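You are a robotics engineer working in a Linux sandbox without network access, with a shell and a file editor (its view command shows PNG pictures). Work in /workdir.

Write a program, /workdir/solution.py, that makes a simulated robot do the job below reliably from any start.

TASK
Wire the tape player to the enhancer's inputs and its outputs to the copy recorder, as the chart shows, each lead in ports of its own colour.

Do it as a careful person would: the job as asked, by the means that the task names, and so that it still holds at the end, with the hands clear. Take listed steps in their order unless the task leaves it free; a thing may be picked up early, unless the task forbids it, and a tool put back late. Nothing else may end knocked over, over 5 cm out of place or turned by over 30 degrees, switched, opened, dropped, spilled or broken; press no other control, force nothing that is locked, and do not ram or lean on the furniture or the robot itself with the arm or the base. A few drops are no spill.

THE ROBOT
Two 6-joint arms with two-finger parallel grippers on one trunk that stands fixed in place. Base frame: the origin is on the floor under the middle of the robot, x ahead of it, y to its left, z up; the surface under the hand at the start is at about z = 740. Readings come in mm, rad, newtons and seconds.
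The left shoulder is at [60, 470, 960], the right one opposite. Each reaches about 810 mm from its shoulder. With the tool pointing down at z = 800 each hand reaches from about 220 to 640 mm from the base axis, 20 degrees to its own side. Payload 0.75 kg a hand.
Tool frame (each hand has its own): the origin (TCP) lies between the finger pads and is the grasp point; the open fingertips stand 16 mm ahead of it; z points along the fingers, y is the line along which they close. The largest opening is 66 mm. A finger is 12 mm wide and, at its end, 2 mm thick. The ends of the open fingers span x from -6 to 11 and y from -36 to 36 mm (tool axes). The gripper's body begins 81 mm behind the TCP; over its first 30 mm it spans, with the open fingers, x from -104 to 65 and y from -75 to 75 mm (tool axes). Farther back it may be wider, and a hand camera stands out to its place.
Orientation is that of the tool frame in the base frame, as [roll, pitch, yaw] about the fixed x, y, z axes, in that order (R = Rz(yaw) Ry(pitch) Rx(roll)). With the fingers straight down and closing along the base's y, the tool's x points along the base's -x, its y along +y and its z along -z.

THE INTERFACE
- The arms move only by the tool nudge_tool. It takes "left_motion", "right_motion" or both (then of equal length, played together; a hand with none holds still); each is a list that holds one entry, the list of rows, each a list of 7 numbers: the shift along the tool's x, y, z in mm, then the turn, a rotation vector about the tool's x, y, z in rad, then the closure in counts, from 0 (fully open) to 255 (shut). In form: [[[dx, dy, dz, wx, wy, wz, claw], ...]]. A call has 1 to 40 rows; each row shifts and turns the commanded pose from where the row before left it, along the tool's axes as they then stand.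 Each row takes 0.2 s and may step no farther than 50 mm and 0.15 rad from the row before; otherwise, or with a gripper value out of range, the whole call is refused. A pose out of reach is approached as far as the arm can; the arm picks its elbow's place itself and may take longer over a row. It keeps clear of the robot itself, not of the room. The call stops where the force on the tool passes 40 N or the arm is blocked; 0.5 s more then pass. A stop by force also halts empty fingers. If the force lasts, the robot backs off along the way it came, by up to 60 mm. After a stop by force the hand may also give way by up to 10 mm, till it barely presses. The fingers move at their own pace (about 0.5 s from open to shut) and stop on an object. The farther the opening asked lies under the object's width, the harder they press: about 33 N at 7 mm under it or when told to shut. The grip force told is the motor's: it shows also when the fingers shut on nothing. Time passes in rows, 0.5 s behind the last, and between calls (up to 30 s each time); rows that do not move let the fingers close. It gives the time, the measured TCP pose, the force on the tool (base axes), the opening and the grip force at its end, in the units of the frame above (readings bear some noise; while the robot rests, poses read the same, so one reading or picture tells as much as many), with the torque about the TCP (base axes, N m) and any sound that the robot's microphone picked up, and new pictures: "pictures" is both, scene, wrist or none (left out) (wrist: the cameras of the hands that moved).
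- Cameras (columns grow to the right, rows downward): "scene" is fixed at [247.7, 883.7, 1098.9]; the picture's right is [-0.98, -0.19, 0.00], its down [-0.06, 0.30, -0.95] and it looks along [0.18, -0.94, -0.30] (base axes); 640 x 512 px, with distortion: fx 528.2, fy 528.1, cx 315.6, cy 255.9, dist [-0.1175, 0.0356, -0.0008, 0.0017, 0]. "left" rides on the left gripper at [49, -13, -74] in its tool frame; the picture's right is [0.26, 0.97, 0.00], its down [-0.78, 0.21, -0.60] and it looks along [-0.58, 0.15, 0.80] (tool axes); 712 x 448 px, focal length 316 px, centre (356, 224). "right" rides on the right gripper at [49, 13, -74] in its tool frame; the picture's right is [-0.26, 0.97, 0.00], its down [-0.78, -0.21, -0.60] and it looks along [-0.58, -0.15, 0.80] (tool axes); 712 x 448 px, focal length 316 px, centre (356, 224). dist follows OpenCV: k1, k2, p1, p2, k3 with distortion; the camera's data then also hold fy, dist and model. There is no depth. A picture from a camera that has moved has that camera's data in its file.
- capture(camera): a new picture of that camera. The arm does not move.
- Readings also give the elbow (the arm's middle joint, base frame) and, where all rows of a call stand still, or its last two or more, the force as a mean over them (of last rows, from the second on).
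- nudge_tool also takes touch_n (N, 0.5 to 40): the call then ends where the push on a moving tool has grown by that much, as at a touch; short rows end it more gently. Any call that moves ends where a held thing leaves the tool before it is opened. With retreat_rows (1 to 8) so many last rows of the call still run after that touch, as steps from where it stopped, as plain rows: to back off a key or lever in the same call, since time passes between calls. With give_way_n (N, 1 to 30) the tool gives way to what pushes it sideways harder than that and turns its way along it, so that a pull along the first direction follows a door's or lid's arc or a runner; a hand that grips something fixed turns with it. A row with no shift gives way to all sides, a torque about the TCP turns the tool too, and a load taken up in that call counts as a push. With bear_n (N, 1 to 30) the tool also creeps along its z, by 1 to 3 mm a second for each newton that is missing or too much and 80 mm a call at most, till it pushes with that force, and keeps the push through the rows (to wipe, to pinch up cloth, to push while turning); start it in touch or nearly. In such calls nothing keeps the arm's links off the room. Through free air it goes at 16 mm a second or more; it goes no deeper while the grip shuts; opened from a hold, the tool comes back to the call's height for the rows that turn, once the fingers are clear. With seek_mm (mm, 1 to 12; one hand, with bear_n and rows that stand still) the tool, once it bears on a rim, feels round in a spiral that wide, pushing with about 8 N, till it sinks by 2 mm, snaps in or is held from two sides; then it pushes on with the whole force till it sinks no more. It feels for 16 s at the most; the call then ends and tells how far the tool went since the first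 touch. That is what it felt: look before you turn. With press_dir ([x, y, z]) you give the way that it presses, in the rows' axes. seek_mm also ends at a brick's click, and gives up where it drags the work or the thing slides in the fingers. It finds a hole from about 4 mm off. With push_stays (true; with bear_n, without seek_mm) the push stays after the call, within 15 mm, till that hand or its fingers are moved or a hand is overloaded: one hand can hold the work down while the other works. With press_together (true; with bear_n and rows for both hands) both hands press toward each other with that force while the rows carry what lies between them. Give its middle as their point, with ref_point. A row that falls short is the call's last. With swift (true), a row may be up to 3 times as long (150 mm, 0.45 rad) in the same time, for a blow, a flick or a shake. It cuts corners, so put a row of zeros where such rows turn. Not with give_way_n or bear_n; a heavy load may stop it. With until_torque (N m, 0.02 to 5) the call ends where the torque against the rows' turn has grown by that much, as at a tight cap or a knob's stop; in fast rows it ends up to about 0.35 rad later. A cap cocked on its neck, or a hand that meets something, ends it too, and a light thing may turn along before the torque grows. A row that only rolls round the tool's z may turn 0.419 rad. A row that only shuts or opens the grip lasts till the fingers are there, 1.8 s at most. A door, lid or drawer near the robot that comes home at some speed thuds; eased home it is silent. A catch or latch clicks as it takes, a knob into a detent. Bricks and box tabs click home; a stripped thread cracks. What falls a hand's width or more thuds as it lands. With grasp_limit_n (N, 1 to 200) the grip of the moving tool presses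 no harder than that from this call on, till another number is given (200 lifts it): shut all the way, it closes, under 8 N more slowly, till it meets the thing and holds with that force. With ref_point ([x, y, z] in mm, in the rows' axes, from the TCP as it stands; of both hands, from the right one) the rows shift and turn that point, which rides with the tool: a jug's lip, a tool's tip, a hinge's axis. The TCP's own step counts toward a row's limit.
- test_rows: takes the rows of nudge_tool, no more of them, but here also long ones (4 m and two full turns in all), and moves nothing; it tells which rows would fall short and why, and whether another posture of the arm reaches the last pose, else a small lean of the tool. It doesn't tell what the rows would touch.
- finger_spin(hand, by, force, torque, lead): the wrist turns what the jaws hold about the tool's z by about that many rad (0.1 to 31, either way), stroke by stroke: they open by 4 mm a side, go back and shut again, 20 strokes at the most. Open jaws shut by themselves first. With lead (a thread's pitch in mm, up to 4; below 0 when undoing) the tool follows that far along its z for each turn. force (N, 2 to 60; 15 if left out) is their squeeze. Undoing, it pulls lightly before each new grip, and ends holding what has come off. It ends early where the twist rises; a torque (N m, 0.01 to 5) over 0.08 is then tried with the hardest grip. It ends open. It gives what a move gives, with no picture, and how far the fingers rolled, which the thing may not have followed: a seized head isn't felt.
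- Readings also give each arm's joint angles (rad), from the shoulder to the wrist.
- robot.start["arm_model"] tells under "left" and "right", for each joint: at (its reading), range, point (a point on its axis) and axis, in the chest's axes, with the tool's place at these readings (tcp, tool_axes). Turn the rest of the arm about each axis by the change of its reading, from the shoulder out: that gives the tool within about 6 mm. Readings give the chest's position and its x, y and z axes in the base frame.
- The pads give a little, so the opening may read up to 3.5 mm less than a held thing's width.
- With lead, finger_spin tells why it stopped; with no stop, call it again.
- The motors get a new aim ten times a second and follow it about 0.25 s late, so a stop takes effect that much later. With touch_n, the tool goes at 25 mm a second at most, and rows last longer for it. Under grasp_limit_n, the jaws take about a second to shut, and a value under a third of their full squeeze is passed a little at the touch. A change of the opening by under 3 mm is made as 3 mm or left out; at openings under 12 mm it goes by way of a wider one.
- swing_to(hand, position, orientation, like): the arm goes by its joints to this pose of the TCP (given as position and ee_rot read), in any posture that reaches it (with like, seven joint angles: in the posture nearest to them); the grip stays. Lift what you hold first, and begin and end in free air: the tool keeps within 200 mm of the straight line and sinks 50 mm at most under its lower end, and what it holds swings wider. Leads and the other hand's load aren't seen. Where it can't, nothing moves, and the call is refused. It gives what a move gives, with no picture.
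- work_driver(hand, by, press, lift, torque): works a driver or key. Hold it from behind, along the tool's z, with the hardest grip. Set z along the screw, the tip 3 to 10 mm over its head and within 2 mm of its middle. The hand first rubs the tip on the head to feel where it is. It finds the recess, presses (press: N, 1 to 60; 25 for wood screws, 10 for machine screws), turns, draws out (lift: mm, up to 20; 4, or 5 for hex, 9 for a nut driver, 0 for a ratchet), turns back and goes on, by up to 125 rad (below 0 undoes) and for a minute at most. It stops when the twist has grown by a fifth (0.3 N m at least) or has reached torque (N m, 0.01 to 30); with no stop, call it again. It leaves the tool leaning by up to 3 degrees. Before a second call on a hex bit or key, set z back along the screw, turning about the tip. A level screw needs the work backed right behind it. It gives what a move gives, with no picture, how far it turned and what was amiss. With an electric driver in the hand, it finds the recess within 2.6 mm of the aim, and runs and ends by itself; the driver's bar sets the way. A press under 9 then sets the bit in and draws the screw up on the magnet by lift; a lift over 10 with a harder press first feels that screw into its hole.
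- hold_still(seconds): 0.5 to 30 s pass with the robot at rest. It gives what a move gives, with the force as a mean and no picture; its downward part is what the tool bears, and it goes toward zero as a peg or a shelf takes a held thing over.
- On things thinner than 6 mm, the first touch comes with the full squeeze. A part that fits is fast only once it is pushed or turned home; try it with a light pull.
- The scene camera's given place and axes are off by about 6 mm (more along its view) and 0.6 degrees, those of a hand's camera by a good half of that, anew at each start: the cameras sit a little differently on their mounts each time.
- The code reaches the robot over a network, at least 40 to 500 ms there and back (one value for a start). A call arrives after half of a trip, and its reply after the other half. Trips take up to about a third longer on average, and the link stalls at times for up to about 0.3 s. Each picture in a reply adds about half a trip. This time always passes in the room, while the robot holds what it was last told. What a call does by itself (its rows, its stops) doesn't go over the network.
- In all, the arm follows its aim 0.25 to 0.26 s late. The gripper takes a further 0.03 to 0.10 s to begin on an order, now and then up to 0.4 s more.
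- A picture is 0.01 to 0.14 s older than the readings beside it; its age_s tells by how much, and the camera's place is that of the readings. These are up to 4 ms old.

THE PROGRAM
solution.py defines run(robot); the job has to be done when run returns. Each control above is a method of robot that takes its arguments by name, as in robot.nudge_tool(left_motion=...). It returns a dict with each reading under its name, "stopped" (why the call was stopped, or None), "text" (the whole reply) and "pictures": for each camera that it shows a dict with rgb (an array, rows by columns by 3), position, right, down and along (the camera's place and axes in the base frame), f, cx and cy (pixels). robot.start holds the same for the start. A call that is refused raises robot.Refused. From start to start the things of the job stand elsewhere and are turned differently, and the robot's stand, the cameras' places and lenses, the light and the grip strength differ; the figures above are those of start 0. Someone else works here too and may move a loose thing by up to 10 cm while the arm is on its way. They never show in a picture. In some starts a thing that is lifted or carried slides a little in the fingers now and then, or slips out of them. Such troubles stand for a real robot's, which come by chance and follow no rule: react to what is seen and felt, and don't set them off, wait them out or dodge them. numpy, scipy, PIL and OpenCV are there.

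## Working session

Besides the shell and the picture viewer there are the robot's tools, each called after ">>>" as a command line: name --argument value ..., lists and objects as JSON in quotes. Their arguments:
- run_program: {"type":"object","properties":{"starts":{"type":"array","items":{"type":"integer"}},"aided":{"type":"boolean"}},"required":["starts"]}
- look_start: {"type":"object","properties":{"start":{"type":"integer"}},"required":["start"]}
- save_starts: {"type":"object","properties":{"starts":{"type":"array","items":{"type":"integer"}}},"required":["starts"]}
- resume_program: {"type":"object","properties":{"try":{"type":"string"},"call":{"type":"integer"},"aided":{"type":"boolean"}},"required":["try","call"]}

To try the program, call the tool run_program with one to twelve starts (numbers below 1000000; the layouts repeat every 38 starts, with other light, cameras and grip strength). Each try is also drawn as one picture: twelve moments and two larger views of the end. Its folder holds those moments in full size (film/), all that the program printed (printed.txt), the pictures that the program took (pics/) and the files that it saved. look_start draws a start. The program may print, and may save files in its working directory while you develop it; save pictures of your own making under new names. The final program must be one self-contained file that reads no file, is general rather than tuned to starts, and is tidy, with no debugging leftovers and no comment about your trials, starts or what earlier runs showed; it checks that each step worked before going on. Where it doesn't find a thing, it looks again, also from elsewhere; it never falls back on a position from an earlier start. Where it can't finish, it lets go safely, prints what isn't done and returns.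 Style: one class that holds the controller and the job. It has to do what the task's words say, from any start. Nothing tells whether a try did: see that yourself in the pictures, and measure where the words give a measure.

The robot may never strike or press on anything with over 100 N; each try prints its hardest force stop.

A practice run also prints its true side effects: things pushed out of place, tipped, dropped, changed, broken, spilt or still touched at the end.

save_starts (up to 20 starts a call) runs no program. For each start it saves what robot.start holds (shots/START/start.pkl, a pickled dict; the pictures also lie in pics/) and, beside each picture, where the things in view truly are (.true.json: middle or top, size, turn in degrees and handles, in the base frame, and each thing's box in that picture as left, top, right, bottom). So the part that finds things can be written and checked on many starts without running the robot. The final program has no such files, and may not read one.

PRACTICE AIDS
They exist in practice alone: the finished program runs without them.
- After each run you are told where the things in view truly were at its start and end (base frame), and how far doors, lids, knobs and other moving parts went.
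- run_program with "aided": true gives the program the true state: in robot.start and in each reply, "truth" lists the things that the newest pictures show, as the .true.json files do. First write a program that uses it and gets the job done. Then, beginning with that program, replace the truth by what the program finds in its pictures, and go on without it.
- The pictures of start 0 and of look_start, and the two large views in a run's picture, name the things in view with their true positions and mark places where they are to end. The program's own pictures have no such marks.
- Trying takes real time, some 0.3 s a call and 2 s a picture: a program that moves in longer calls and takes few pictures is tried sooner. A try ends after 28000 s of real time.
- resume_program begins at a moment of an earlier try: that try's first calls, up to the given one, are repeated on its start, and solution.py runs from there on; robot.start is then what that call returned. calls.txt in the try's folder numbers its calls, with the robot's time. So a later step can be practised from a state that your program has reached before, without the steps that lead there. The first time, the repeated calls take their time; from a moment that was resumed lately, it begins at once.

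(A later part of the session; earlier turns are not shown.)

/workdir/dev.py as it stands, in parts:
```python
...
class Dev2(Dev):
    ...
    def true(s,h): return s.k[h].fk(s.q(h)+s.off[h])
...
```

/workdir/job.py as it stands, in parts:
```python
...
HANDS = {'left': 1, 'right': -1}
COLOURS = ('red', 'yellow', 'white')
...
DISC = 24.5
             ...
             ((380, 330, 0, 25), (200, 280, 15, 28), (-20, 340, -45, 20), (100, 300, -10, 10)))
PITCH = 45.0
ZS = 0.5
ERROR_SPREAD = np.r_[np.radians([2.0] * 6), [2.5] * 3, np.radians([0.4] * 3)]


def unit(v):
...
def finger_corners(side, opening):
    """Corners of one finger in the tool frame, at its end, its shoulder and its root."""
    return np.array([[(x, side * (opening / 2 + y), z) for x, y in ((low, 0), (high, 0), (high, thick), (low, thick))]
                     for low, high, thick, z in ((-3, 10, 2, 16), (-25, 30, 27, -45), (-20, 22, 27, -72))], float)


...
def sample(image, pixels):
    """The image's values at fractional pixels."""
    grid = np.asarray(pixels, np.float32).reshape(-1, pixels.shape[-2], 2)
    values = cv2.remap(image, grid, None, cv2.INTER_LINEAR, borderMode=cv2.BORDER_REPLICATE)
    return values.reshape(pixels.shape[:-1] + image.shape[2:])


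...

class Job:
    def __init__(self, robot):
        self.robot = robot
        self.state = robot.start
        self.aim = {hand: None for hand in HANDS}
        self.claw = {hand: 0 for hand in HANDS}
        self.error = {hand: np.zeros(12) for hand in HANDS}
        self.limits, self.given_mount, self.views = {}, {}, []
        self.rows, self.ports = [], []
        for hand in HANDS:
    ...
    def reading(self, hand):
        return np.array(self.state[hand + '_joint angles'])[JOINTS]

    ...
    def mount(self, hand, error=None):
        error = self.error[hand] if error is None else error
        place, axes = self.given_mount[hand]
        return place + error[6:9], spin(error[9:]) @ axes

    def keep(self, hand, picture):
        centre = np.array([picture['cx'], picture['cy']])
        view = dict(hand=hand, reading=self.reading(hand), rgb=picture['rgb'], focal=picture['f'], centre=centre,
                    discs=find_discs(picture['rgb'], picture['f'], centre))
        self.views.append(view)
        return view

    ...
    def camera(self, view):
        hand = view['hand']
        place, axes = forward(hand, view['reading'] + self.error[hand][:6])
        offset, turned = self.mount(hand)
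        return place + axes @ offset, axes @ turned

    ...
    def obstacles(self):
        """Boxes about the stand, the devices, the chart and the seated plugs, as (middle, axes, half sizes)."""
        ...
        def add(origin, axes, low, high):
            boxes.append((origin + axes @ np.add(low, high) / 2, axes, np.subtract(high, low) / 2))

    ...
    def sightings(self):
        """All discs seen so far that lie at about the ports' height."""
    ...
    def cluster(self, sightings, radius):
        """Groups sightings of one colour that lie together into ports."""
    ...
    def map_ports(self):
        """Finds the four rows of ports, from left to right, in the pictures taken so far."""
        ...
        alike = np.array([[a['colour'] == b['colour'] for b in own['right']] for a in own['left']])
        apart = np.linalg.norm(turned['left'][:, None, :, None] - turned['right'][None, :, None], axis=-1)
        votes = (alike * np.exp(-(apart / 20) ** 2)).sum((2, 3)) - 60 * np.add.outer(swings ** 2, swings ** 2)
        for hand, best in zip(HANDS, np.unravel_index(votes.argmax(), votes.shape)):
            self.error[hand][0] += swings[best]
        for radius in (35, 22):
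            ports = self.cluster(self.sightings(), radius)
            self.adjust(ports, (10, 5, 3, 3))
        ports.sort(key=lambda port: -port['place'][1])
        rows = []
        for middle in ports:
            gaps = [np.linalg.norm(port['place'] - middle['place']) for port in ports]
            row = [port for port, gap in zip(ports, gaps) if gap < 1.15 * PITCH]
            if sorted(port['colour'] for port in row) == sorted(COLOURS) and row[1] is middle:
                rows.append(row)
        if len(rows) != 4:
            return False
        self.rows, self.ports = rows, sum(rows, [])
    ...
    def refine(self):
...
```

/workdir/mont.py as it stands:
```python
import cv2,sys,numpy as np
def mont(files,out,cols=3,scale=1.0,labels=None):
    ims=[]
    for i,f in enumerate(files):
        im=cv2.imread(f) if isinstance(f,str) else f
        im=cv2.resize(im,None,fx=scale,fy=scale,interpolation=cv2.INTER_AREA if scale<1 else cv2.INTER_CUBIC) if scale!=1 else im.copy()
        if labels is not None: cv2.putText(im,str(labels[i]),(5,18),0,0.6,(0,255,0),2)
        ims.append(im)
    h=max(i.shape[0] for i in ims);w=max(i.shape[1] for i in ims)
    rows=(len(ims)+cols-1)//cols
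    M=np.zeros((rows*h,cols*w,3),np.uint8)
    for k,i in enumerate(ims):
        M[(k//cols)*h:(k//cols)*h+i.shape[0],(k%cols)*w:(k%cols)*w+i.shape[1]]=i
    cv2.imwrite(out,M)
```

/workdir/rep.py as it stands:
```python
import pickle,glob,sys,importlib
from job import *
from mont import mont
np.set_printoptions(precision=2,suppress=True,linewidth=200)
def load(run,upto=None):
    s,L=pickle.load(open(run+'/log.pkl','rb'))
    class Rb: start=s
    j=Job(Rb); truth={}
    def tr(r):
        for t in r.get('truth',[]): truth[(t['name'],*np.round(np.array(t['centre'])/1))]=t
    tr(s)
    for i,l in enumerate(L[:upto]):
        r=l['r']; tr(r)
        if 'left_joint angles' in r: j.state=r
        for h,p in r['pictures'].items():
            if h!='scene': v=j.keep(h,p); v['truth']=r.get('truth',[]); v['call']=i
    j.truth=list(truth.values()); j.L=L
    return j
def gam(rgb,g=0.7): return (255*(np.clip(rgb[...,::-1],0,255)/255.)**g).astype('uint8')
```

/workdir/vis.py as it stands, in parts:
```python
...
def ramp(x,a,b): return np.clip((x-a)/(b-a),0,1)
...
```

```bash
cd /workdir && cat t.py ins.py vis.py dev.py; nproc; python -c "import cv2,scipy,numpy;print(cv2.__version__,scipy.__version__,numpy.__version__)"
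```

```text
from rep import *
ims=[]
for run in sorted(glob.glob('runs/014*'))[:2]:
    j=load(run); R=[v for v in j.views if v['hand']=='right'][-3:]; Lf=[v for v in j.views if v['hand']=='left'][-3:]
    ims+=[gam(v['rgb']) for v in Lf+R]
mont(ims,'v/a.png',3,0.85)
import sys
from dev import *
from ports import find_discs
KP=np.array([43,265,227,10.3,37.1,10.4])
class T(Dev2):
    def setup(s,h,col,j,c,a,R,ax):
        s.h=h;s.col=col;s.mt=mount_of('/workdir/runs/005_start0')[h];s.c=np.array(c);s.a=unit(np.array(a));s.port=s.X[j].copy();s.R=R;s.ax=np.array(ax,float);s.j=j
    def look(s,tag,upd=True):
        h=s.h;r=s.snap(h,tag); rgb=r['pictures'][h]['rgb']; c1,a1,sc,im=inhand(rgb,s.col,s.mt,s.c,np.degrees(np.arcsin(s.a[2]))); cv2.imwrite(f'in_{tag}.png',im); print('inhand',c1,np.degrees(np.arcsin(a1)),round(sc,2),'tip',c1+26*a1)
        if upd: s.c,s.a=c1,a1
        p,R=s.true(h); o=p+R@s.mt[0];E=[]
        for e in find_discs(rgb):
            v=R@s.mt[1]@np.r_[(e['c']-CC)/F,1]; X=o+v*((s.port-o)@s.ax)/(v@s.ax); j=np.linalg.norm(s.X[:12]-X,axis=1).argmin()
            if np.linalg.norm(X-s.X[j])<5: E.append(X-s.X[j])
        print('   discs',*E,'est',p+R@(c1+a1)-s.port,'truth',[(np.array(t['centre'])-s.port,t['tilt']) for t in r.get('truth',[]) if t['name']==s.col+' plug' and np.linalg.norm(t['centre']-p)<40])
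        return E
    def Q(s,gap,off=0):
        R=aim(s.a,s.ax,s.R); return cik(s.h,s.port+off-gap*s.ax-R@(s.c+26*s.a),R)[0]-s.off[s.h]
    def tip(s,pr=True):
        p,R=s.true(s.h); e=p+R@(s.c+26*s.a)-s.port
        if pr: print('     tip',e,R@s.a,s.r[s.h+'_contact_force'],s.r['stopped'],[l for l in s.r['text'].split('\n') if not l.startswith(('t:','left','right','chest','stops'))])
        return e
    def play(s,qs,claw=None,**kw):
        s.r=s.rb.nudge_tool(**{s.h+'_motion':[s.rows(s.h,[s.k[s.h].fk(q) for q in qs],claw)]},**kw)
    def align(s,gap,off=0,tol=0.8):
        h=s.h;dq=s.Q(gap+20)-s.Q(gap)
        back=np.where(dq>0,1,-1)*np.maximum(np.abs(dq),np.radians([0.9,2.6,1.9,1.2,1.0,1.2]))
        lag=np.radians([0,2.0,.5,0,0,0]) if s.ax[2] else np.radians([0,1,.5,0,0,0])
        for i in range(10):
            q=s.Q(gap+(10 if i==0 else 0),off);dn=q-lag
            s.play([dn+back,dn+back,dn+back/2,dn]); e=s.tip()-off
            lag+=(s.q(h)-q)*(1 if i<2 else 0.5)
            if i>0 and np.linalg.norm(e-(e@s.ax)*s.ax)<tol: break
        print('lag',np.degrees(lag),'back',np.degrees(back)); s.lag=lag
import numpy as np, cv2
from ports import sample
F=315.6;CC=np.array([356.,224.])
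def unit(v): return v/np.linalg.norm(v,axis=-1,keepdims=True)
def ramp(x,a,b): return np.clip((x-a)/(b-a),0,1)
def member(rgb,col):
    im=cv2.GaussianBlur(rgb.astype(np.float32),(0,0),0.7)+4
    r,g,b=im[...,0],im[...,1],im[...,2]
    T=np.median(r[r>35])
    if col=='red': return ramp(g/r,0.6,0.4)*ramp(r,25,55)
    if col=='yellow': return ramp(b/g,0.58,0.36)*ramp(g/r,0.55,0.65)*ramp(r,40,80)
    return ramp(g/r,0.76,0.86)*ramp(b/r,0.52,0.66)*ramp(r,45,90)
def px(X): return X[...,:2]/X[...,2:]*F+CC
def outline(c,a):
    """points on the silhouette of the body, camera frame"""
    e1=unit(-(c-(c@a)*a)); e2=np.cross(a,e1); D=np.linalg.norm(c-(c@a)*a)
    t0=np.arccos(min(6.5/D,1))
    pts=[];tan=[]
    for sg in (1,-1):
        n=np.cos(t0)*e1+sg*np.sin(t0)*e2
        for s in np.linspace(-11,11,9): pts.append(c+s*a+6.5*n); tan.append(a)
    for s in (13,-13):
        facing=(c+s*a)@a*s<0
        for t in (np.linspace(t0+.15,2*np.pi-t0-.15,13) if facing else np.linspace(-t0+.15,t0-.15,13)):
            pts.append(c+s*a+6.3*(np.cos(t)*e1+np.sin(t)*e2)); tan.append(-np.sin(t)*e1+np.cos(t)*e2)
    pts,tan=np.array(pts),np.array(tan)
    u=px(pts); t=unit(px(pts+.1*tan)-u); n=np.c_[t[:,1],-t[:,0]]
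    n*=np.sign(((u-px(c))*n).sum(1))[:,None]
    return u,n
def fit_plug(m,pose,nx,iters=(7,5,3,2,2)):
    x=np.zeros(nx)
    for reach in iters:
        u,n=outline(*pose(x))
        s=np.arange(-reach-2,reach+2.1,0.5)
        pr=sample(m,u[:,None]+s[None,:,None]*n[:,None])
        g=(pr[:,:-4]-pr[:,4:])*(1-0.3*np.abs(s[2:-2])/reach); k=g.argmax(1); best=g.max(1)
        w=np.clip(g-0.5*best[:,None],0,None)*(np.abs(s[2:-2]-s[2:-2][k][:,None])<2)+1e-9
        d=(w*s[2:-2]).sum(1)/w.sum(1); ok=best>0.25
        J=np.array([((outline(*pose(x+1e-2*e))[0]-u)*n).sum(1)/1e-2 for e in np.eye(nx)]).T
        dx=np.zeros(nx)
        for _ in range(4):
            W=ok/(1+((d-J@dx)/(0.35*reach))**2)/0.7**2
            dx=np.linalg.solve(J.T@(J*W[:,None])+np.eye(nx),J.T@(W*d)-x)
        x=x+dx
    e=d-J@dx
    return x,np.mean(ok&(np.abs(e)<1)),(u,n,d,ok)
def draw(im,c,a,o,sc):
    u,n=outline(c,a)
    for p in u: cv2.circle(im,tuple(((p-o+.5)*sc).astype(int)),2,(0,255,0),-1)
    for s,col in ((26,(255,255,0)),(-22,(255,0,255))): cv2.circle(im,tuple(((px(c+s*a)-o+.5)*sc).astype(int)),3,col,-1)
    return im
def crop(rgb,c,a,W=50,sc=4):
    o=np.clip((px(c)-W).astype(int),0,None)
    im=(255*(rgb[o[1]:o[1]+2*W,o[0]:o[0]+2*W,::-1]/255.)**.7).astype('uint8')
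    return draw(cv2.resize(im,None,fx=sc,fy=sc,interpolation=cv2.INTER_CUBIC),c,a,o,sc)
def amount(rgb,col):
    im=cv2.GaussianBlur(rgb.astype(np.float32),(0,0),0.6)
    r,g,b=im[...,0],im[...,1],im[...,2]
    if col=='red': return np.sqrt(np.clip(r-1.45*g,0,None)+10)
    if col=='yellow': return np.sqrt(np.clip(g-1.5*b,0,None)+10)
    return np.sqrt(b+10)
def outline2(c,a):
    e1=unit(-(c-(c@a)*a)); e2=np.cross(a,e1); D=np.linalg.norm(c-(c@a)*a)
    t0=np.arccos(min(6.5/D,1))
    P=[];T=[];S=[]
    def arc(s,r,ts,sg):
        for t in ts:
            n=np.cos(t)*e1+np.sin(t)*e2
            P.append(c+s*a+r*n); T.append(-np.sin(t)*e1+np.cos(t)*e2); S.append(sg*n)
    for sg in (1,-1):
        n=np.cos(t0)*e1+sg*np.sin(t0)*e2
        for s in np.linspace(-11,11,9): P.append(c+s*a+6.5*n); T.append(a); S.append(n)
    arc(RF[0],RF[1],np.linspace(-t0+.15,t0-.15,13),1)
    for sg in (1,-1): arc(-RF[0],RF[1],sg*np.linspace(t0+.1,2.45,6),1)
    arc(-13,RB,np.linspace(-1.6,1.6,13),-1)
    P,T,S=np.array(P),np.array(T),np.array(S)
    u=px(P); t=unit(px(P+.1*T)-u); n=np.c_[t[:,1],-t[:,0]]
    n*=np.sign(((px(P+.1*S)-u)*n).sum(1))[:,None]
    return u,n
RF=(12.7,6.4);RB=3.7
def fit_plug2(m,pose,x,iters=(7,5,3,2,2)):
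    nx=len(x)
    for reach in iters:
        u,n=outline2(*pose(x))
        s=np.arange(-reach-1,reach+1.1,0.5)
        pr=sample(m,u[:,None]+s[None,:,None]*n[:,None]); s=s[2:-2]
        g=(pr[:,:-4]-pr[:,4:])*(1-0.3*np.abs(s)/reach); k=g.argmax(1); best=g.max(1)
        w=np.clip(g-0.5*best[:,None],0,None)*(np.abs(s-s[k][:,None])<2)+1e-9
        d=(w*s).sum(1)/w.sum(1); ok=ramp(best,0.3,1.2)
        J=np.array([((outline2(*pose(x+1e-2*e))[0]-u)*n).sum(1)/1e-2 for e in np.eye(nx)]).T
        dx=np.zeros(nx)
        for _ in range(4):
            W=ok/(1+((d-J@dx)/(0.3*reach))**2)/0.7**2
            dx=np.linalg.solve(J.T@(J*W[:,None])+np.eye(nx),J.T@(W*d)-x)
        x=x+dx
    e=d-J@dx
    return x,np.mean(ok*(np.abs(e)<1)),(u,n,d,ok)
def crop2(rgb,c,a,info,W=45,sc=5):
    o=np.clip((px(c)-W).astype(int),0,None)
    im=(255*(rgb[o[1]:o[1]+2*W,o[0]:o[0]+2*W,::-1]/255.)**.7).astype('uint8')
    im=cv2.resize(im,None,fx=sc,fy=sc,interpolation=cv2.INTER_CUBIC)
    for p in outline2(c,a)[0]: cv2.circle(im,tuple(((p-o+.5)*sc).astype(int)),2,(0,255,0),-1)
    u,n,d,ok=info
    for p in (u+n*d[:,None])[ok>.3]: cv2.circle(im,tuple(((p-o+.5)*sc).astype(int)),1,(255,0,0),-1)
    for s,col in ((26,(255,255,0)),(-22,(255,0,255))): cv2.circle(im,tuple(((px(c+s*a)-o+.5)*sc).astype(int)),3,col,-1)
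    return im
import numpy as np, pickle, time
from kin import *
HOME={'left':np.array([0.5,0.1,1.5,0,1.5,0.5]),'right':np.array([0.5,0.1,1.5,0,1.5,0.5])}
class Dev:
    def __init__(s,robot):
        s.rb=robot; s.r=robot.start; s.log=[]
        s.k={h:Kin(robot.start,h) for h in ('left','right')}
        s.cmd={h:(np.array(robot.start[h+'_position']),Rm(robot.start[h+'_ee_rot'])) for h in s.k}
        s.claw={h:0 for h in s.k}
    def q(s,h): return np.array(s.r[h+'_joint angles'])[IDX]
    def pose(s,h): return np.array(s.r[h+'_position']),Rm(s.r[h+'_ee_rot'])
    def rows(s,h,poses,claw=None):
        if claw is not None: s.claw[h]=claw
        p0,R0=s.cmd[h]; rows=[]
        for p,R in poses:
            rows.append([*map(float,R0.T@(p-p0)),*map(float,Ro.from_matrix(R0.T@R).as_rotvec()),int(s.claw[h])]); p0,R0=p,R
        s.cmd[h]=(p0,R0)
        return rows
    def send(s,h,rows,pic='none',tag='',**kw):
        for i in range(0,len(rows),40):
            s.r=s.rb.nudge_tool(**{h+'_motion':[rows[i:i+40]]},pictures=pic if i+40>=len(rows) else 'none',**kw)
        s.log.append(dict(h=h,cmd=s.cmd[h],r=s.r,tag=tag))
        p,R=s.pose(h)
        extra=[l for l in s.r['text'].split('\n') if not any(l.startswith(a) for a in ('t:','left_','right_','chest','left joints allow','right joints allow'))]
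        print(len(s.log),tag,h,'t',s.r['t'],'p',p.round(1),'err',np.round(p-s.cmd[h][0],1),np.round(np.degrees(Ro.from_matrix(R@s.cmd[h][1].T).as_rotvec()),1),'F',s.r[h+'_contact_force'],'w',s.r[h+'_grip_width'],s.r['stopped'],extra)
        return s.r
    def line(s,h,p,R=None,claw=None,step=30,**kw):
        p0,R0=s.cmd[h]; p=np.array(p,float); R=R0 if R is None else R
        rv=Ro.from_matrix(R0.T@R).as_rotvec()
        n=int(max(1,np.ceil(np.linalg.norm(p-p0)/step),np.ceil(np.linalg.norm(rv)/0.12)))
        return s.send(h,s.rows(h,[(p0+(p-p0)*i/n,R0@rot(rv*i/n)) for i in range(1,n+1)],claw),**kw)
    def joint(s,h,q,claw=None,**kw):
        k=s.k[h]; q0,_=k.ik(*s.cmd[h],s.q(h))
        n=int(np.ceil(max(np.abs(q-q0).max()/0.12,1)))
        while True:
            P=[k.fk(q0+(q-q0)*i/n) for i in range(n+1)]
            if all(np.linalg.norm(a[0]-b[0])<40 and Ro.from_matrix(a[1].T@b[1]).magnitude()<0.14 for a,b in zip(P,P[1:])): break
            n+=1
        return s.send(h,s.rows(h,P[1:],claw),**kw)
    def save(s): pickle.dump((s.rb.start,s.log),open('log.pkl','wb'))
class Dev2(Dev):
    def __init__(s,robot,run):
        import os
        st=pickle.load(open(run+'/log.pkl','rb'))[0]
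        s.rb=robot; s.r=robot.start; s.log=[]
        s.k={h:Kin(st,h) for h in ('left','right')}
        s.cmd={h:(np.array(robot.start[h+'_position']),Rm(robot.start[h+'_ee_rot'])) for h in s.k}
        s.claw={h:0 if robot.start[h+'_grip_width']>60 else 255 for h in s.k}
        s.X,par,_=pickle.load(open(run+'/fit.pkl','rb'))
        s.off={h:np.radians(par[i][:6]) for i,h in enumerate(('left','right'))}
    def true(s,h): return s.k[h].fk(s.q(h)+s.off[h])
    def ikt(s,h,p,R,q0=None):
        q,ok=s.k[h].ik(np.array(p,float),R,s.q(h) if q0 is None else q0); assert ok,(p,q)
        return q-s.off[h]
    def swing(s,h,q,tag='swing'):
        p,R=s.k[h].fk(q)
        s.r=s.rb.swing_to(hand=h,position=p.tolist(),orientation=Ro.from_matrix(R).as_euler('xyz').tolist(),like=np.insert(q,2,0).tolist())
        s.cmd[h]=(p,R); s.log.append(dict(h=h,cmd=s.cmd[h],r=s.r,tag=tag))
        print(len(s.log),tag,'t',s.r['t'],np.degrees(q-s.q(h)).round(2))
    def goq(s,h,q,**kw): return s.line(h,*s.k[h].fk(q),**kw)
    def fine(s,h,q,n=3,**kw):
        qc=q.copy()
        for i in range(n):
            s.goq(h,qc,**(kw if i==n-1 else {})); e=q-s.q(h)
            print('     fine',np.degrees(e).round(2),(s.k[h].fk(q)[0]-s.pose(h)[0]).round(1))
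            qc=qc+e
    def snap(s,c,tag=''):
        r=s.rb.capture(camera=c); s.log.append(dict(h=c,cmd=s.cmd.get(c),r=r,tag=tag)); return r
from vis import *
def mount_of(run):
    from fit import Prob
    p=Prob(run); _,par,_=pickle.load(open(run+'/fit.pkl','rb'))
    return {h:(p.mount[h][0]+par[i][6:9],rot(np.radians(par[i][9:12]))@p.mount[h][1]) for i,h in enumerate(('left','right'))}
def inhand(rgb,col,mt,c0,th):
    def tp(x):
        t=np.radians(th+6*x[3]); return c0+x[:3]*[3,2,3],unit(np.array([-np.cos(t),0.04*x[4],np.sin(t)]))
    def pose(x):
        c,a=tp(x); return mt[1].T@(c-mt[0]),mt[1].T@a
    x,s,_=fit_plug(member(rgb,col),pose,5,(16,12,7,5,3,2,2))
    return *tp(x),s,crop(rgb,*pose(x))
def aim(a,axis,R):
    v=np.cross(R@a,axis); return rot(v/max(np.linalg.norm(v),1e-9)*np.arctan2(np.linalg.norm(v),(R@a)@axis))@R
def inhand(rgb,col,mt,c0,th):
    def tp(x):
        t=np.radians(th+6*x[3]); return c0+x[:3]*[3,2,3],unit(np.array([-np.cos(t),0.04*x[4],np.sin(t)]))
    def pose(x):
        c,a=tp(x); return mt[1].T@(c-mt[0]),mt[1].T@a
    x,s,info=fit_plug2(amount(rgb,col),pose,np.zeros(5),(9,7,5,3,2,2))
    return *tp(x),s,crop2(rgb,*pose(x),info)
2
4.12.0 1.16.1 2.3.5
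```

```bash
cd /workdir && python t.py && python - <<'E'
from rep import *
j=load('runs/014_start45')
print(j.truth[:40].__len__())
for t in j.truth[:6]: print(t)
import json
print(open('runs/014_start45/printed.txt').read()[:3000])
E
ls shots/7 shots/7/pics; cat shots/7/pics/*scene.true.json | head -c 1500
```

```text
17
{'name': 'red lead', 'centre': [341.0, 278.0, 747.0], 'corners': [[278.0, 141.0, 747.0], [278.0, 141.0, 747.0], [384.0, 423.0, 746.0], [384.0, 423.0, 746.0]], 'top_z': 757.0}
{'name': 'red plug', 'centre': [392.0, 445.0, 746.0], 'size': [13.0, 13.0, 50.0], 'yaw': 144.0, 'tilt': 90, 'foot_top_z': [740.0, 753.0]}
{'name': 'red plug', 'centre': [269.0, 119.0, 747.0], 'size': [13.0, 13.0, 50.0], 'yaw': -156.0, 'tilt': 89, 'foot_top_z': [740.0, 753.0]}
{'name': 'yellow lead', 'centre': [325.0, 168.0, 742.0], 'corners': [[286.0, 21.0, 746.0], [286.0, 21.0, 746.0], [349.0, 316.0, 746.0], [349.0, 316.0, 746.0]], 'top_z': 746.0}
{'name': 'yellow plug', 'centre': [354.0, 338.0, 746.0], 'size': [13.0, 13.0, 50.0], 'yaw': 77.0, 'tilt': 90, 'foot_top_z': [740.0, 753.0]}
{'name': 'yellow plug', 'centre': [281.0, -2.0, 746.0], 'size': [13.0, 13.0, 50.0], 'yaw': 157.0, 'tilt': 90, 'foot_top_z': [740.0, 753.0]}

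shots/7:
pics
start.pkl

shots/7/pics:
000_left.json
000_left.png
000_left.true.json
000_right.json
000_right.png
000_right.true.json
000_scene.json
000_scene.png
000_scene.true.json
{"time_s": 0.0, "things": [{"name": "red lead", "centre": [341.0, 278.0, 747.0], "corners": [[278.0, 141.0, 747.0], [278.0, 141.0, 747.0], [384.0, 423.0, 746.0], [384.0, 423.0, 746.0]], "top_z": 757.0, "box": [237, 319, 364, 418]}, {"name": "red plug", "centre": [392.0, 445.0, 746.0], "size": [13.0, 13.0, 50.0], "yaw": 144.0, "tilt": 90, "foot_top_z": [740.0, 753.0], "box": [207, 414, 240, 441]}, {"name": "red plug", "centre": [269.0, 119.0, 747.0], "size": [13.0, 13.0, 50.0], "yaw": -156.0, "tilt": 89, "foot_top_z": [740.0, 753.0], "box": [361, 308, 379, 321]}, {"name": "yellow lead", "centre": [325.0, 168.0, 742.0], "corners": [[286.0, 21.0, 746.0], [286.0, 21.0, 746.0], [349.0, 316.0, 746.0], [349.0, 316.0, 746.0]], "top_z": 746.0, "box": [291, 288, 371, 373]}, {"name": "yellow plug", "centre": [354.0, 338.0, 746.0], "size": [13.0, 13.0, 50.0], "yaw": 77.0, "tilt": 90, "foot_top_z": [740.0, 753.0], "box": [271, 370, 292, 393]}, {"name": "yellow plug", "centre": [281.0, -2.0, 746.0], "size": [13.0, 13.0, 50.0], "yaw": 157.0, "tilt": 90, "foot_top_z": [740.0, 753.0], "box": [369, 278, 381, 290]}, {"name": "white lead", "centre": [386.0, 151.0, 742.0], "corners": [[368.0, 0.0, 746.0], [368.0, 0.0, 746.0], [388.0, 301.0, 746.0], [388.0, 301.0, 746.0]], "top_z": 746.0, "box": [260, 278, 331, 363]}, {"name": "white plug", "centre": [389.0, 324.0, 746.0], "size": [13.0, 13.0, 50.0], "yaw": 145.0, "tilt": 90, "foot_top_z": [740.0, 753.0], "box": [253, 360, 270, 382]}, {"name": "wh
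```

View /workdir/v/a.png

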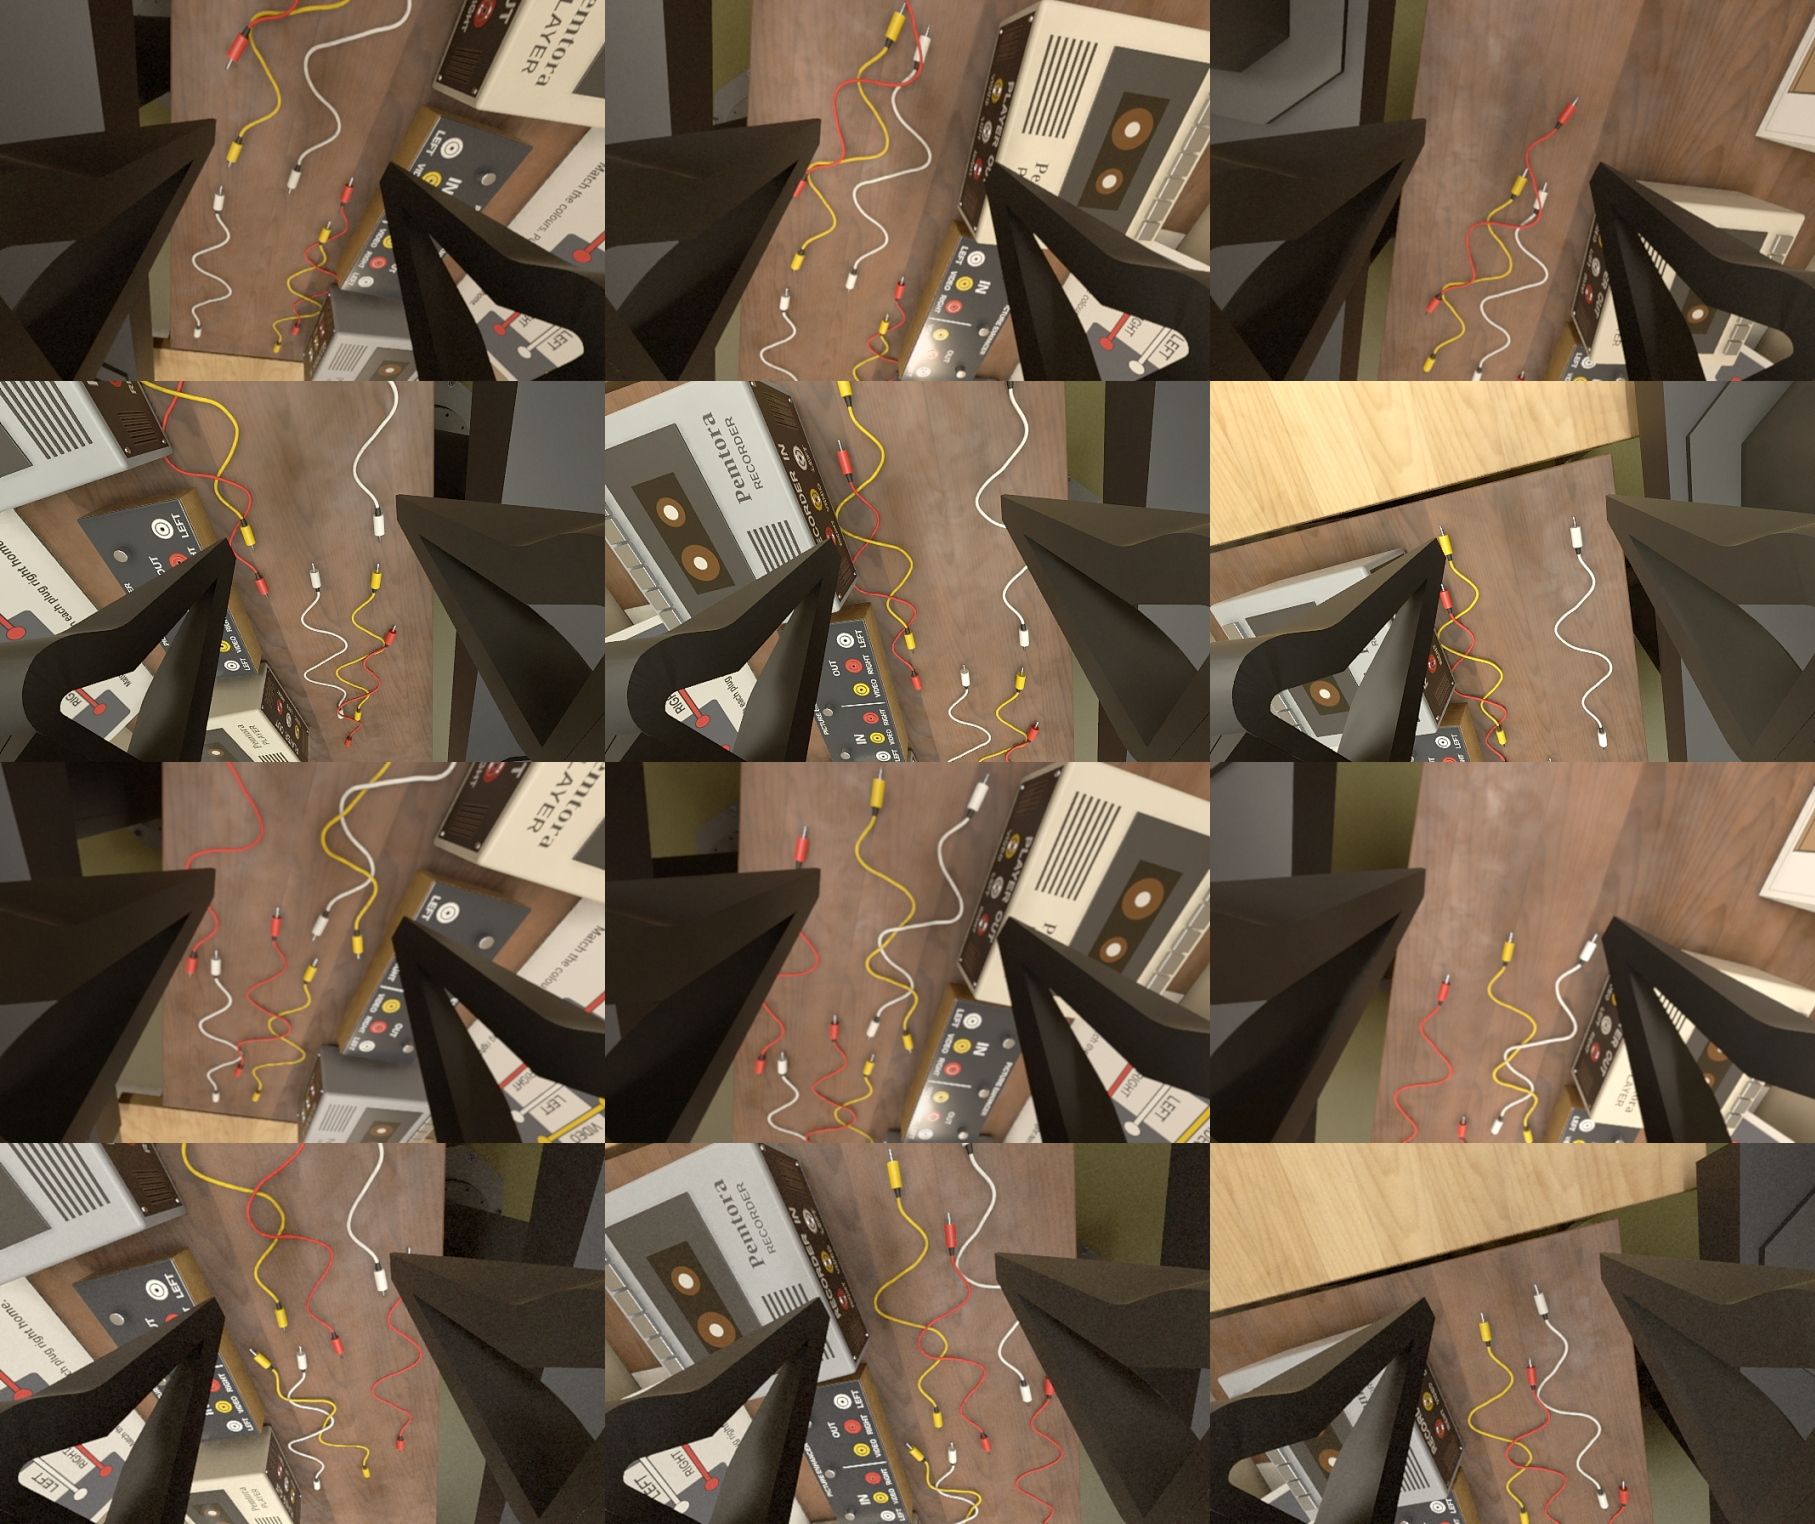

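```bash
cd /workdir && python - <<'E'
from rep import *
import json,collections
c=collections.Counter()
for s in range(38):
    n=set()
    for f in glob.glob(f'shots/{s}/pics/*.true.json'):
        for t in json.load(open(f))['things']: n.add((t['name'],*t.get('centre',t.get('top',[0]))))
    c.update(a[0] for a in n)
print(c)
j=load('runs/014_start45'); print(np.degrees(j.limits['left']))
import time
for run in sorted(glob.glob('runs/01[34]*')):
    j=load(run); t=time.time(); j.map_ports(); j.refine(); j.refine(); print(run,time.time()-t,len(j.views),len([t for t in j.truth if 'plug' in t['name']]))
    pickle.dump((j.error,[[{k:v for k,v in p.items() if k!='seen'} for p in r] for r in j.rows]),open(run+'/cal.pkl','wb'))
E
cat >> rep.py <<'E'
def loadc(run):
    j=load(run); j.error,j.rows=pickle.load(open(run+'/cal.pkl','rb')); j.ports=sum(j.rows,[]); return j
E
```

```text
Counter({'red plug': 150, 'white plug': 149, 'yellow plug': 81, 'white lead': 76, 'yellow lead': 76, 'red lead': 76})
[[-175.  175.]
 [-104.   70.]
 [   2.  178.]
 [-175.  175.]
 [-105.  126.]
 [-175.  175.]]
runs/013_start1 0.4241330623626709 27 10
runs/013_start13 0.38824892044067383 27 12
runs/013_start2 0.41786646842956543 27 10
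runs/013_start3 0.4209787845611572 25 10
runs/013_start5 0.40331292152404785 28 12
runs/013_start7 0.4543328285217285 27 10
runs/014_start45 0.5910685062408447 28 11Traceback (most recent call last):
  File "<stdin>", line 13, in <module>
  File "/workdir/job.py", line 495, in refine
    self.adjust(self.ports, (8, 4, 2.5, 2.5))
    ~~~~~~~~~~~^^^^^^^^^^^^^^^^^^^^^^^^^^^^^^
  File "/workdir/job.py", line 439, in adjust
    r = misfit(x)
  File "/workdir/job.py", line 428, in misfit
    place, axes = forward(hand, readings[own] + error[:6])
                                ~~~~~~~~~~~~~~^~~~~~~~~~~
ValueError: operands could not be broadcast together with shapes (0,) (6,) 
```

```bash
cd /workdir && cat >> rep.py <<'E'
def loadc(run):
    j=load(run); j.error,j.rows=pickle.load(open(run+'/cal.pkl','rb')); j.ports=sum(j.rows,[]); return j
E
python - <<'E'
from rep import *
j=load('runs/014_start47'); print(j.map_ports())
for p in sorted(j.cluster(j.sightings(),22),key=lambda p:-p['place'][1]): print(p['colour'],p['place'],len(p['seen']))
for run in sorted(glob.glob('runs/014*')):
    j=load(run); V=j.views; j.views=V[:8]; print(j.map_ports()); j.refine(); j.views=V; j.refine(); j.refine(); print(run,len(j.views),len([t for t in j.truth if 'plug' in t['name']]))
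    pickle.dump((j.error,[[{k:v for k,v in p.items() if k!='seen'} for p in r] for r in j.rows]),open(run+'/cal.pkl','wb'))
E
```

```text
False
yellow [544.7  249.5  793.07] 9
white [545.5  205.4  792.83] 11
white [541.35 165.21 799.93] 2
red [541.7  159.8  797.98] 9
white [577.75  23.28 793.84] 18
yellow [579.02 -21.6  792.68] 16
red [578.5  -66.72 792.56] 13
yellow [ 577.97 -126.36  791.91] 14
red [ 577.94 -171.43  791.36] 14
white [ 576.72 -216.54  792.75] 16
red [ 527.93 -356.54  790.54] 7
yellow [ 532.64 -401.23  788.27] 7
white [ 535.34 -446.02  788.48] 5
True
runs/014_start45 28 11
True
runs/014_start47 27 10
True
runs/014_start51 26 10
True
runs/014_start54 26 10
```

```bash
cd /workdir && python - <<'E'
s=open('job.py').read()
s=s.replace("""        ports.sort(key=lambda port: -port['place'][1])
        rows = []""","""        ports = [port for i, port in enumerate(ports)
                 if all(np.linalg.norm(port['place'] - better['place']) > DISC for better in ports[:i])]
        ports.sort(key=lambda port: -port['place'][1])
        rows = []""")
s=s.replace("""        view = dict(hand=hand, reading=self.reading(hand), rgb=picture['rgb'], focal=picture['f'], centre=centre,
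                    discs=""","""        view = dict(hand=hand, reading=self.reading(hand), opening=self.state[hand + '_grip_width'],
                    rgb=picture['rgb'], focal=picture['f'], centre=centre,
                    discs=""")
s=s.replace("""class Job:
""",'''def ramp(x, low, high):
    return np.clip((x - low) / (high - low), 0, 1)


def direction(heading):
    return np.stack([np.cos(heading), np.sin(heading)], -1)


def on_chart(chart, places):
    """The chart's values at places on the table."""
    return sample(chart, (places[..., :2] - CHART_CORNER)[..., ::-1])


def find_plugs(chart):
    """Plugs lying on the table: a coloured body with a dark boot and a cable at its back."""
    def patch(along, across):
        return np.array([(a, b) for a in along for b in across], float)

    parts = (patch(range(-11, 12, 2), (-4, -2, 0, 2, 4)), patch(range(-12, 13, 3), (-11, -9, 9, 11)),
             patch((16, 18, 20), (-5, -4, 4, 5)), patch((-16, -18, -20), (-6, -5, 5, 6)),
             patch((-17, -19, -21), (-1, 1)), patch((-27, -30, -33), (-3, -1.5, 0, 1.5, 3)))

    def match(number, poses):
        ahead, aside = direction(poses[:, 2:]), direction(poses[:, 2:] + np.pi / 2)
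        body, flanks, front, back, boot, cable = (
            on_chart(chart, poses[:, None, :2] + part[:, :1] * ahead + part[:, 1:] * aside) for part in parts)
        filled = np.minimum(1, body[..., number] + 0.7 * (body[..., :3].sum(2) - body[..., number])).mean(1)
        shape = filled - 0.7 * flanks[..., number].mean(1) - 0.25 * (front + back)[..., number].mean(1)
        tail = 0.6 * (boot[..., 3] - boot[..., number]).mean(1) + 0.4 * cable[..., number].reshape(-1, 3, 5).max(2).mean(1)
        return shape + 0.3 * tail, shape, tail

    plugs = []
    for number, colour in enumerate(COLOURS):
        bulk = cv2.GaussianBlur(chart[..., number], (0, 0), 4)
        for peak in np.argwhere((bulk > 0.5) & (bulk == cv2.dilate(bulk, np.ones((9, 9), np.uint8)))):
            pose = np.r_[peak + CHART_CORNER, 0]
            for shifts, turns in ((np.arange(-8, 9, 2), np.arange(0, 360, 15)), (np.arange(-2, 2.1, 0.5), np.arange(-12, 13, 2))):
                poses = pose + np.stack(np.meshgrid(shifts, shifts, np.radians(turns)), -1).reshape(-1, 3)
                score, shape, tail = match(number, poses)
                best = score.argmax()
                pose = poses[best]
            if shape[best] > 0.45 and tail[best] > 0.05:
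                near = np.exp((score - score[best]) / 0.01)
                pose = near @ poses / near.sum()
                plugs.append(dict(colour=colour, place=np.r_[pose[:2], LYING], heading=pose[2], score=score[best], shape=shape[best], tail=tail[best]))
    plugs.sort(key=lambda plug: -plug['score'])
    return [plug for i, plug in enumerate(plugs)
            if all(np.linalg.norm(plug['place'] - better['place']) > 11 for better in plugs[:i])]


def trace(chart, plug):
    """The course of a plug's cable, as far as it can be seen, in steps of five millimetres."""
    number = COLOURS.index(plug['colour'])
    own = cv2.GaussianBlur(chart[..., number], (0, 0), 1.0)
    hidden = np.maximum(chart[..., :3].sum(2) - chart[..., number], 1 - chart[..., 4])
    gain = np.maximum(1.5 * ramp(own, 0.05, 0.7) - 0.8, 0.6 * np.minimum(hidden, 1) - 0.8).astype(np.float32)
    bends = np.radians([-27, -16, -7, 0, 7, 16, 27])
    headings, scores = np.array([plug['heading'] + np.pi]), np.zeros(1)
    paths = (plug['place'][:2] + 23 * direction(headings))[:, None]
    best = 0, paths[0]
    for _ in range(CABLE // 5):
        headings = (headings[:, None] + bends).ravel()
        paths = np.repeat(paths, len(bends), 0)
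        ends = paths[:, -1] + 5 * direction(headings)
        scores = (scores[:, None] - 2 * bends ** 2).ravel() + on_chart(gain, ends)
        scores -= 2 * (np.linalg.norm(paths[:, :-2] - ends[:, None], axis=2) < 5).any(1)
        order = np.argsort(-scores)
        cells = np.c_[ends // 2, headings % (2 * np.pi) // 0.2][order]
        keep = order[np.sort(np.unique(cells, axis=0, return_index=True)[1])[:120]]
        headings, scores, paths = headings[keep], scores[keep], np.concatenate([paths[keep], ends[keep, None]], 1)
        if scores[0] > best[0]:
            best = scores[0], paths[0]
        elif scores[0] < best[0] - 5:
            break
    return best[1]


class Job:
''')
s=s.replace("PITCH = 45.0\n","PITCH = 45.0\nLYING = 746.5\nCABLE = 400\nCHART_CORNER, CHART_SIZE = np.array([120, -700]), (600, 1400)\n")
s+='''
    def chart(self, views):
        """A plan of the table at a pixel a millimetre: how red, yellow, white and dark it is, and where it was seen."""
        grid = np.dstack([np.indices(CHART_SIZE).transpose(1, 2, 0) + CHART_CORNER, np.full(CHART_SIZE, LYING)])
        chart, sharpest = np.zeros(CHART_SIZE + (5,), np.float32), np.zeros(CHART_SIZE)
        corners = np.array([(x, y, z) for x in (-1, 1) for y in (-1, 1) for z in (-1, 1)])
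        for view in views:
            origin, axes = self.camera(view)
            offset, turned = self.mount(view['hand'])
            free = np.ones(view['rgb'].shape[:2], np.float32)
            free[[0, -1]] = free[:, [0, -1]] = 0
            for side in (-1, 1):
                local = (finger_corners(side, view['opening']).reshape(-1, 3) - offset) @ turned
                outline = cv2.convexHull(np.int32(local[:, :2] / np.maximum(local[:, 2:], 5) * view['focal'] + view['centre']))
                cv2.fillConvexPoly(free, outline, 0)
            local = (grid - origin) @ axes
            pixels = local[..., :2] / np.maximum(local[..., 2:], 1) * view['focal'] + view['centre']
            seen = np.uint8(sample(cv2.erode(free, np.ones((7, 7), np.uint8)), pixels) > 0.99)
            for middle, box_axes, half in self.obstacles():
                points = middle + corners * half @ box_axes.T
                stretch = (origin[2] - LYING) / np.maximum(origin[2] - np.maximum(points[:, 2:], LYING), 10)
                shadow = (origin + stretch * (points - origin))[:, :2] - CHART_CORNER
                cv2.fillConvexPoly(seen, cv2.convexHull(np.int32(shadow[:, ::-1])), 0)
            if seen.sum() < 2000:
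                continue
            image = cv2.GaussianBlur(view['rgb'].astype(np.float32), (0, 0), 0.6) + 3
            distance = np.linalg.norm(local, axis=2)
            sharpness = seen * (origin[2] - LYING) / distance ** 2
            logs = np.log(sample(image, pixels))
            r, g, b = np.moveaxis(logs - np.median(logs[sharpness > 0.35 * sharpness.max()], 0), 2, 0)
            tints = np.dstack([ramp(r - g, 0.25, 0.6) * ramp(r, -0.5, -0.1),
                               ramp(g - b, 0.3, 0.8) * ramp(g - r, -0.3, -0.1) * ramp(g, -0.1, 0.25),
                               ramp(b, 0.45, 0.85) * ramp(g - r, 0.02, 0.14)]).astype(np.float32) * seen[..., None]
            tints = cv2.morphologyEx(tints, cv2.MORPH_TOPHAT, np.ones((23, 23), np.uint8))
            sharpness *= ramp(cv2.distanceTransform(seen, cv2.DIST_L2, 3), 0, 25)
            better = sharpness > sharpest
            chart[better] = np.dstack([tints, ramp(-r, 0.1, 0.7), seen])[better]
            sharpest[better] = sharpness[better]
        return chart
'''
open('job.py','w').write(s)
E
cat > pt.py <<'E'
from rep import *
import time
def draw(j,ch,plugs,truth=(),tr=True):
    im=ch[...,0:1]*[0,0,255]+ch[...,1:2]*[0,220,255]+ch[...,2:3]*[255,255,255]+ch[...,4:5]*50*(1-ch[...,3:4])+(1-ch[...,4:5])*[60,0,0]
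    im=np.clip(im,0,255).astype('uint8').copy()
    P=lambda p:tuple(np.int32(np.round((np.array(p)[:2]-CHART_CORNER)[::-1])).tolist())
    for p in plugs:
        cv2.arrowedLine(im,P(p['place']),P(p['place'][:2]+35*direction(p['heading'])),(0,255,0),1)
        if tr:
            t=trace(ch,p)
            for a in t[::2]: cv2.circle(im,P(a),1,(255,120,0),-1)
            cv2.circle(im,P(t[-1]),5,(255,0,255),1)
    return im[::-1,::-1]
def cmp(plugs,truth):
    T=[t for t in truth if 'plug' in t['name']]; out=[]
    for p in plugs:
        c=p['place'][:2]+2*direction(p['heading'])
        d=[np.linalg.norm(c-t['centre'][:2]) if t['name'].startswith(p['colour']) else 999 for t in T]
        t=T[int(np.argmin(d))]; out.append(f"{p['colour'][0]} {p['shape']:.2f}/{p['tail']:.2f} "+(f"{min(d):.1f} {(np.degrees(p['heading'])-t['yaw']+90)%180-90:.0f}" if min(d)<15 else str(c.round())))
    return ' | '.join(out)
if __name__=='__main__':
    ims=[]
    for run in sorted(glob.glob('runs/014*')):
        j=loadc(run); V=[v for h in HANDS for v in [v for v in j.views if v['hand']==h][-3:]]
        t=time.time(); ch=j.chart(V); t1=time.time(); plugs=find_plugs(ch); print(run,len(plugs),round(t1-t,1),round(time.time()-t1,1),cmp(plugs,j.truth))
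        ims.append(draw(j,ch,plugs)[130:,100:-100])
    mont(ims,'v/a.png',1)
E
python pt.py
```

```text
runs/014_start45 13 1.6 0.7 w 1.00/1.00 5.2 78 | w 1.00/1.00 7.7 -80 | r 1.00/0.99 8.8 -77 | w 1.00/0.96 7.9 83 | y 0.98/0.99 7.1 67 | r 0.98/0.99 6.0 44 | y 0.97/0.99 8.8 -1 | r 0.98/0.94 6.4 81 | y 0.97/0.92 7.0 -82 | y 0.92/0.98 [ 437. -458.] | r 0.92/0.99 7.3 42 | w 0.77/0.98 8.6 -63 | r 0.52/0.37 [475. -94.]
runs/014_start47 18 1.3 0.6 w 1.00/1.00 7.7 75 | w 1.00/1.00 7.1 -82 | w 1.00/1.00 2.2 -65 | y 1.00/0.98 [ 463. -125.] | r 0.99/0.99 7.0 -64 | y 0.98/1.00 [ 439. -473.] | y 0.99/0.92 6.9 -90 | y 0.97/0.96 3.4 -8 | r 1.00/0.71 4.4 -78 | r 0.99/0.61 6.0 77 | w 0.99/0.44 7.2 77 | r 0.87/0.44 4.1 90 | y 0.55/0.95 [498. -25.] | r 0.57/0.21 [300. -51.] | y 0.56/0.17 [505.   6.] | r 0.57/0.13 [ 433. -234.] | r 0.51/0.30 [288.  10.] | r 0.46/0.39 [ 303. -113.]
runs/014_start51 19 1.4 1.0 w 1.00/1.00 1.7 -81 | w 1.00/1.00 4.4 -80 | w 1.00/1.00 2.0 81 | r 1.00/1.00 4.7 -79 | y 1.00/0.99 4.1 -79 | r 0.99/0.99 1.0 -79 | y 1.00/0.96 [ 328. -486.] | w 1.00/0.94 9.0 -68 | r 0.99/0.95 7.8 -76 | y 0.99/0.97 [ 352. -139.] | r 0.99/0.94 2.7 81 | y 0.96/0.97 8.0 -48 | y 0.55/0.98 [ 357. -179.] | y 0.51/0.99 [307. -16.] | w 0.67/0.37 [687. 447.] | w 0.59/0.21 [507. 363.] | w 0.59/0.10 [650. 362.] | y 0.51/0.24 [340. 148.] | y 0.50/0.18 [ 348. -301.]
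runs/014_start54 21 1.5 1.2 w 1.00/1.00 11.0 79 | w 1.00/1.00 5.6 -78 | w 1.00/1.00 9.6 85 | y 1.00/1.00 [ 455. -537.] | y 1.00/1.00 5.5 -89 | r 0.99/1.00 12.5 79 | y 0.99/0.98 9.8 -73 | y 0.98/0.98 [ 449. -186.] | w 1.00/0.91 3.1 81 | r 0.99/0.93 6.3 -76 | r 1.00/0.85 4.6 80 | r 0.92/0.95 4.3 -82 | r 0.58/0.98 [240. -63.] | y 0.56/0.99 [ 457. -226.] | y 0.52/0.99 [ 452. -496.] | y 0.51/0.60 [375. 294.] | y 0.60/0.08 [380. 251.] | y 0.53/0.30 [ 465. -248.] | r 0.52/0.20 [ 362. -273.] | r 0.52/0.06 [239.  66.] | w 0.45/0.26 [ 251. -229.]
```

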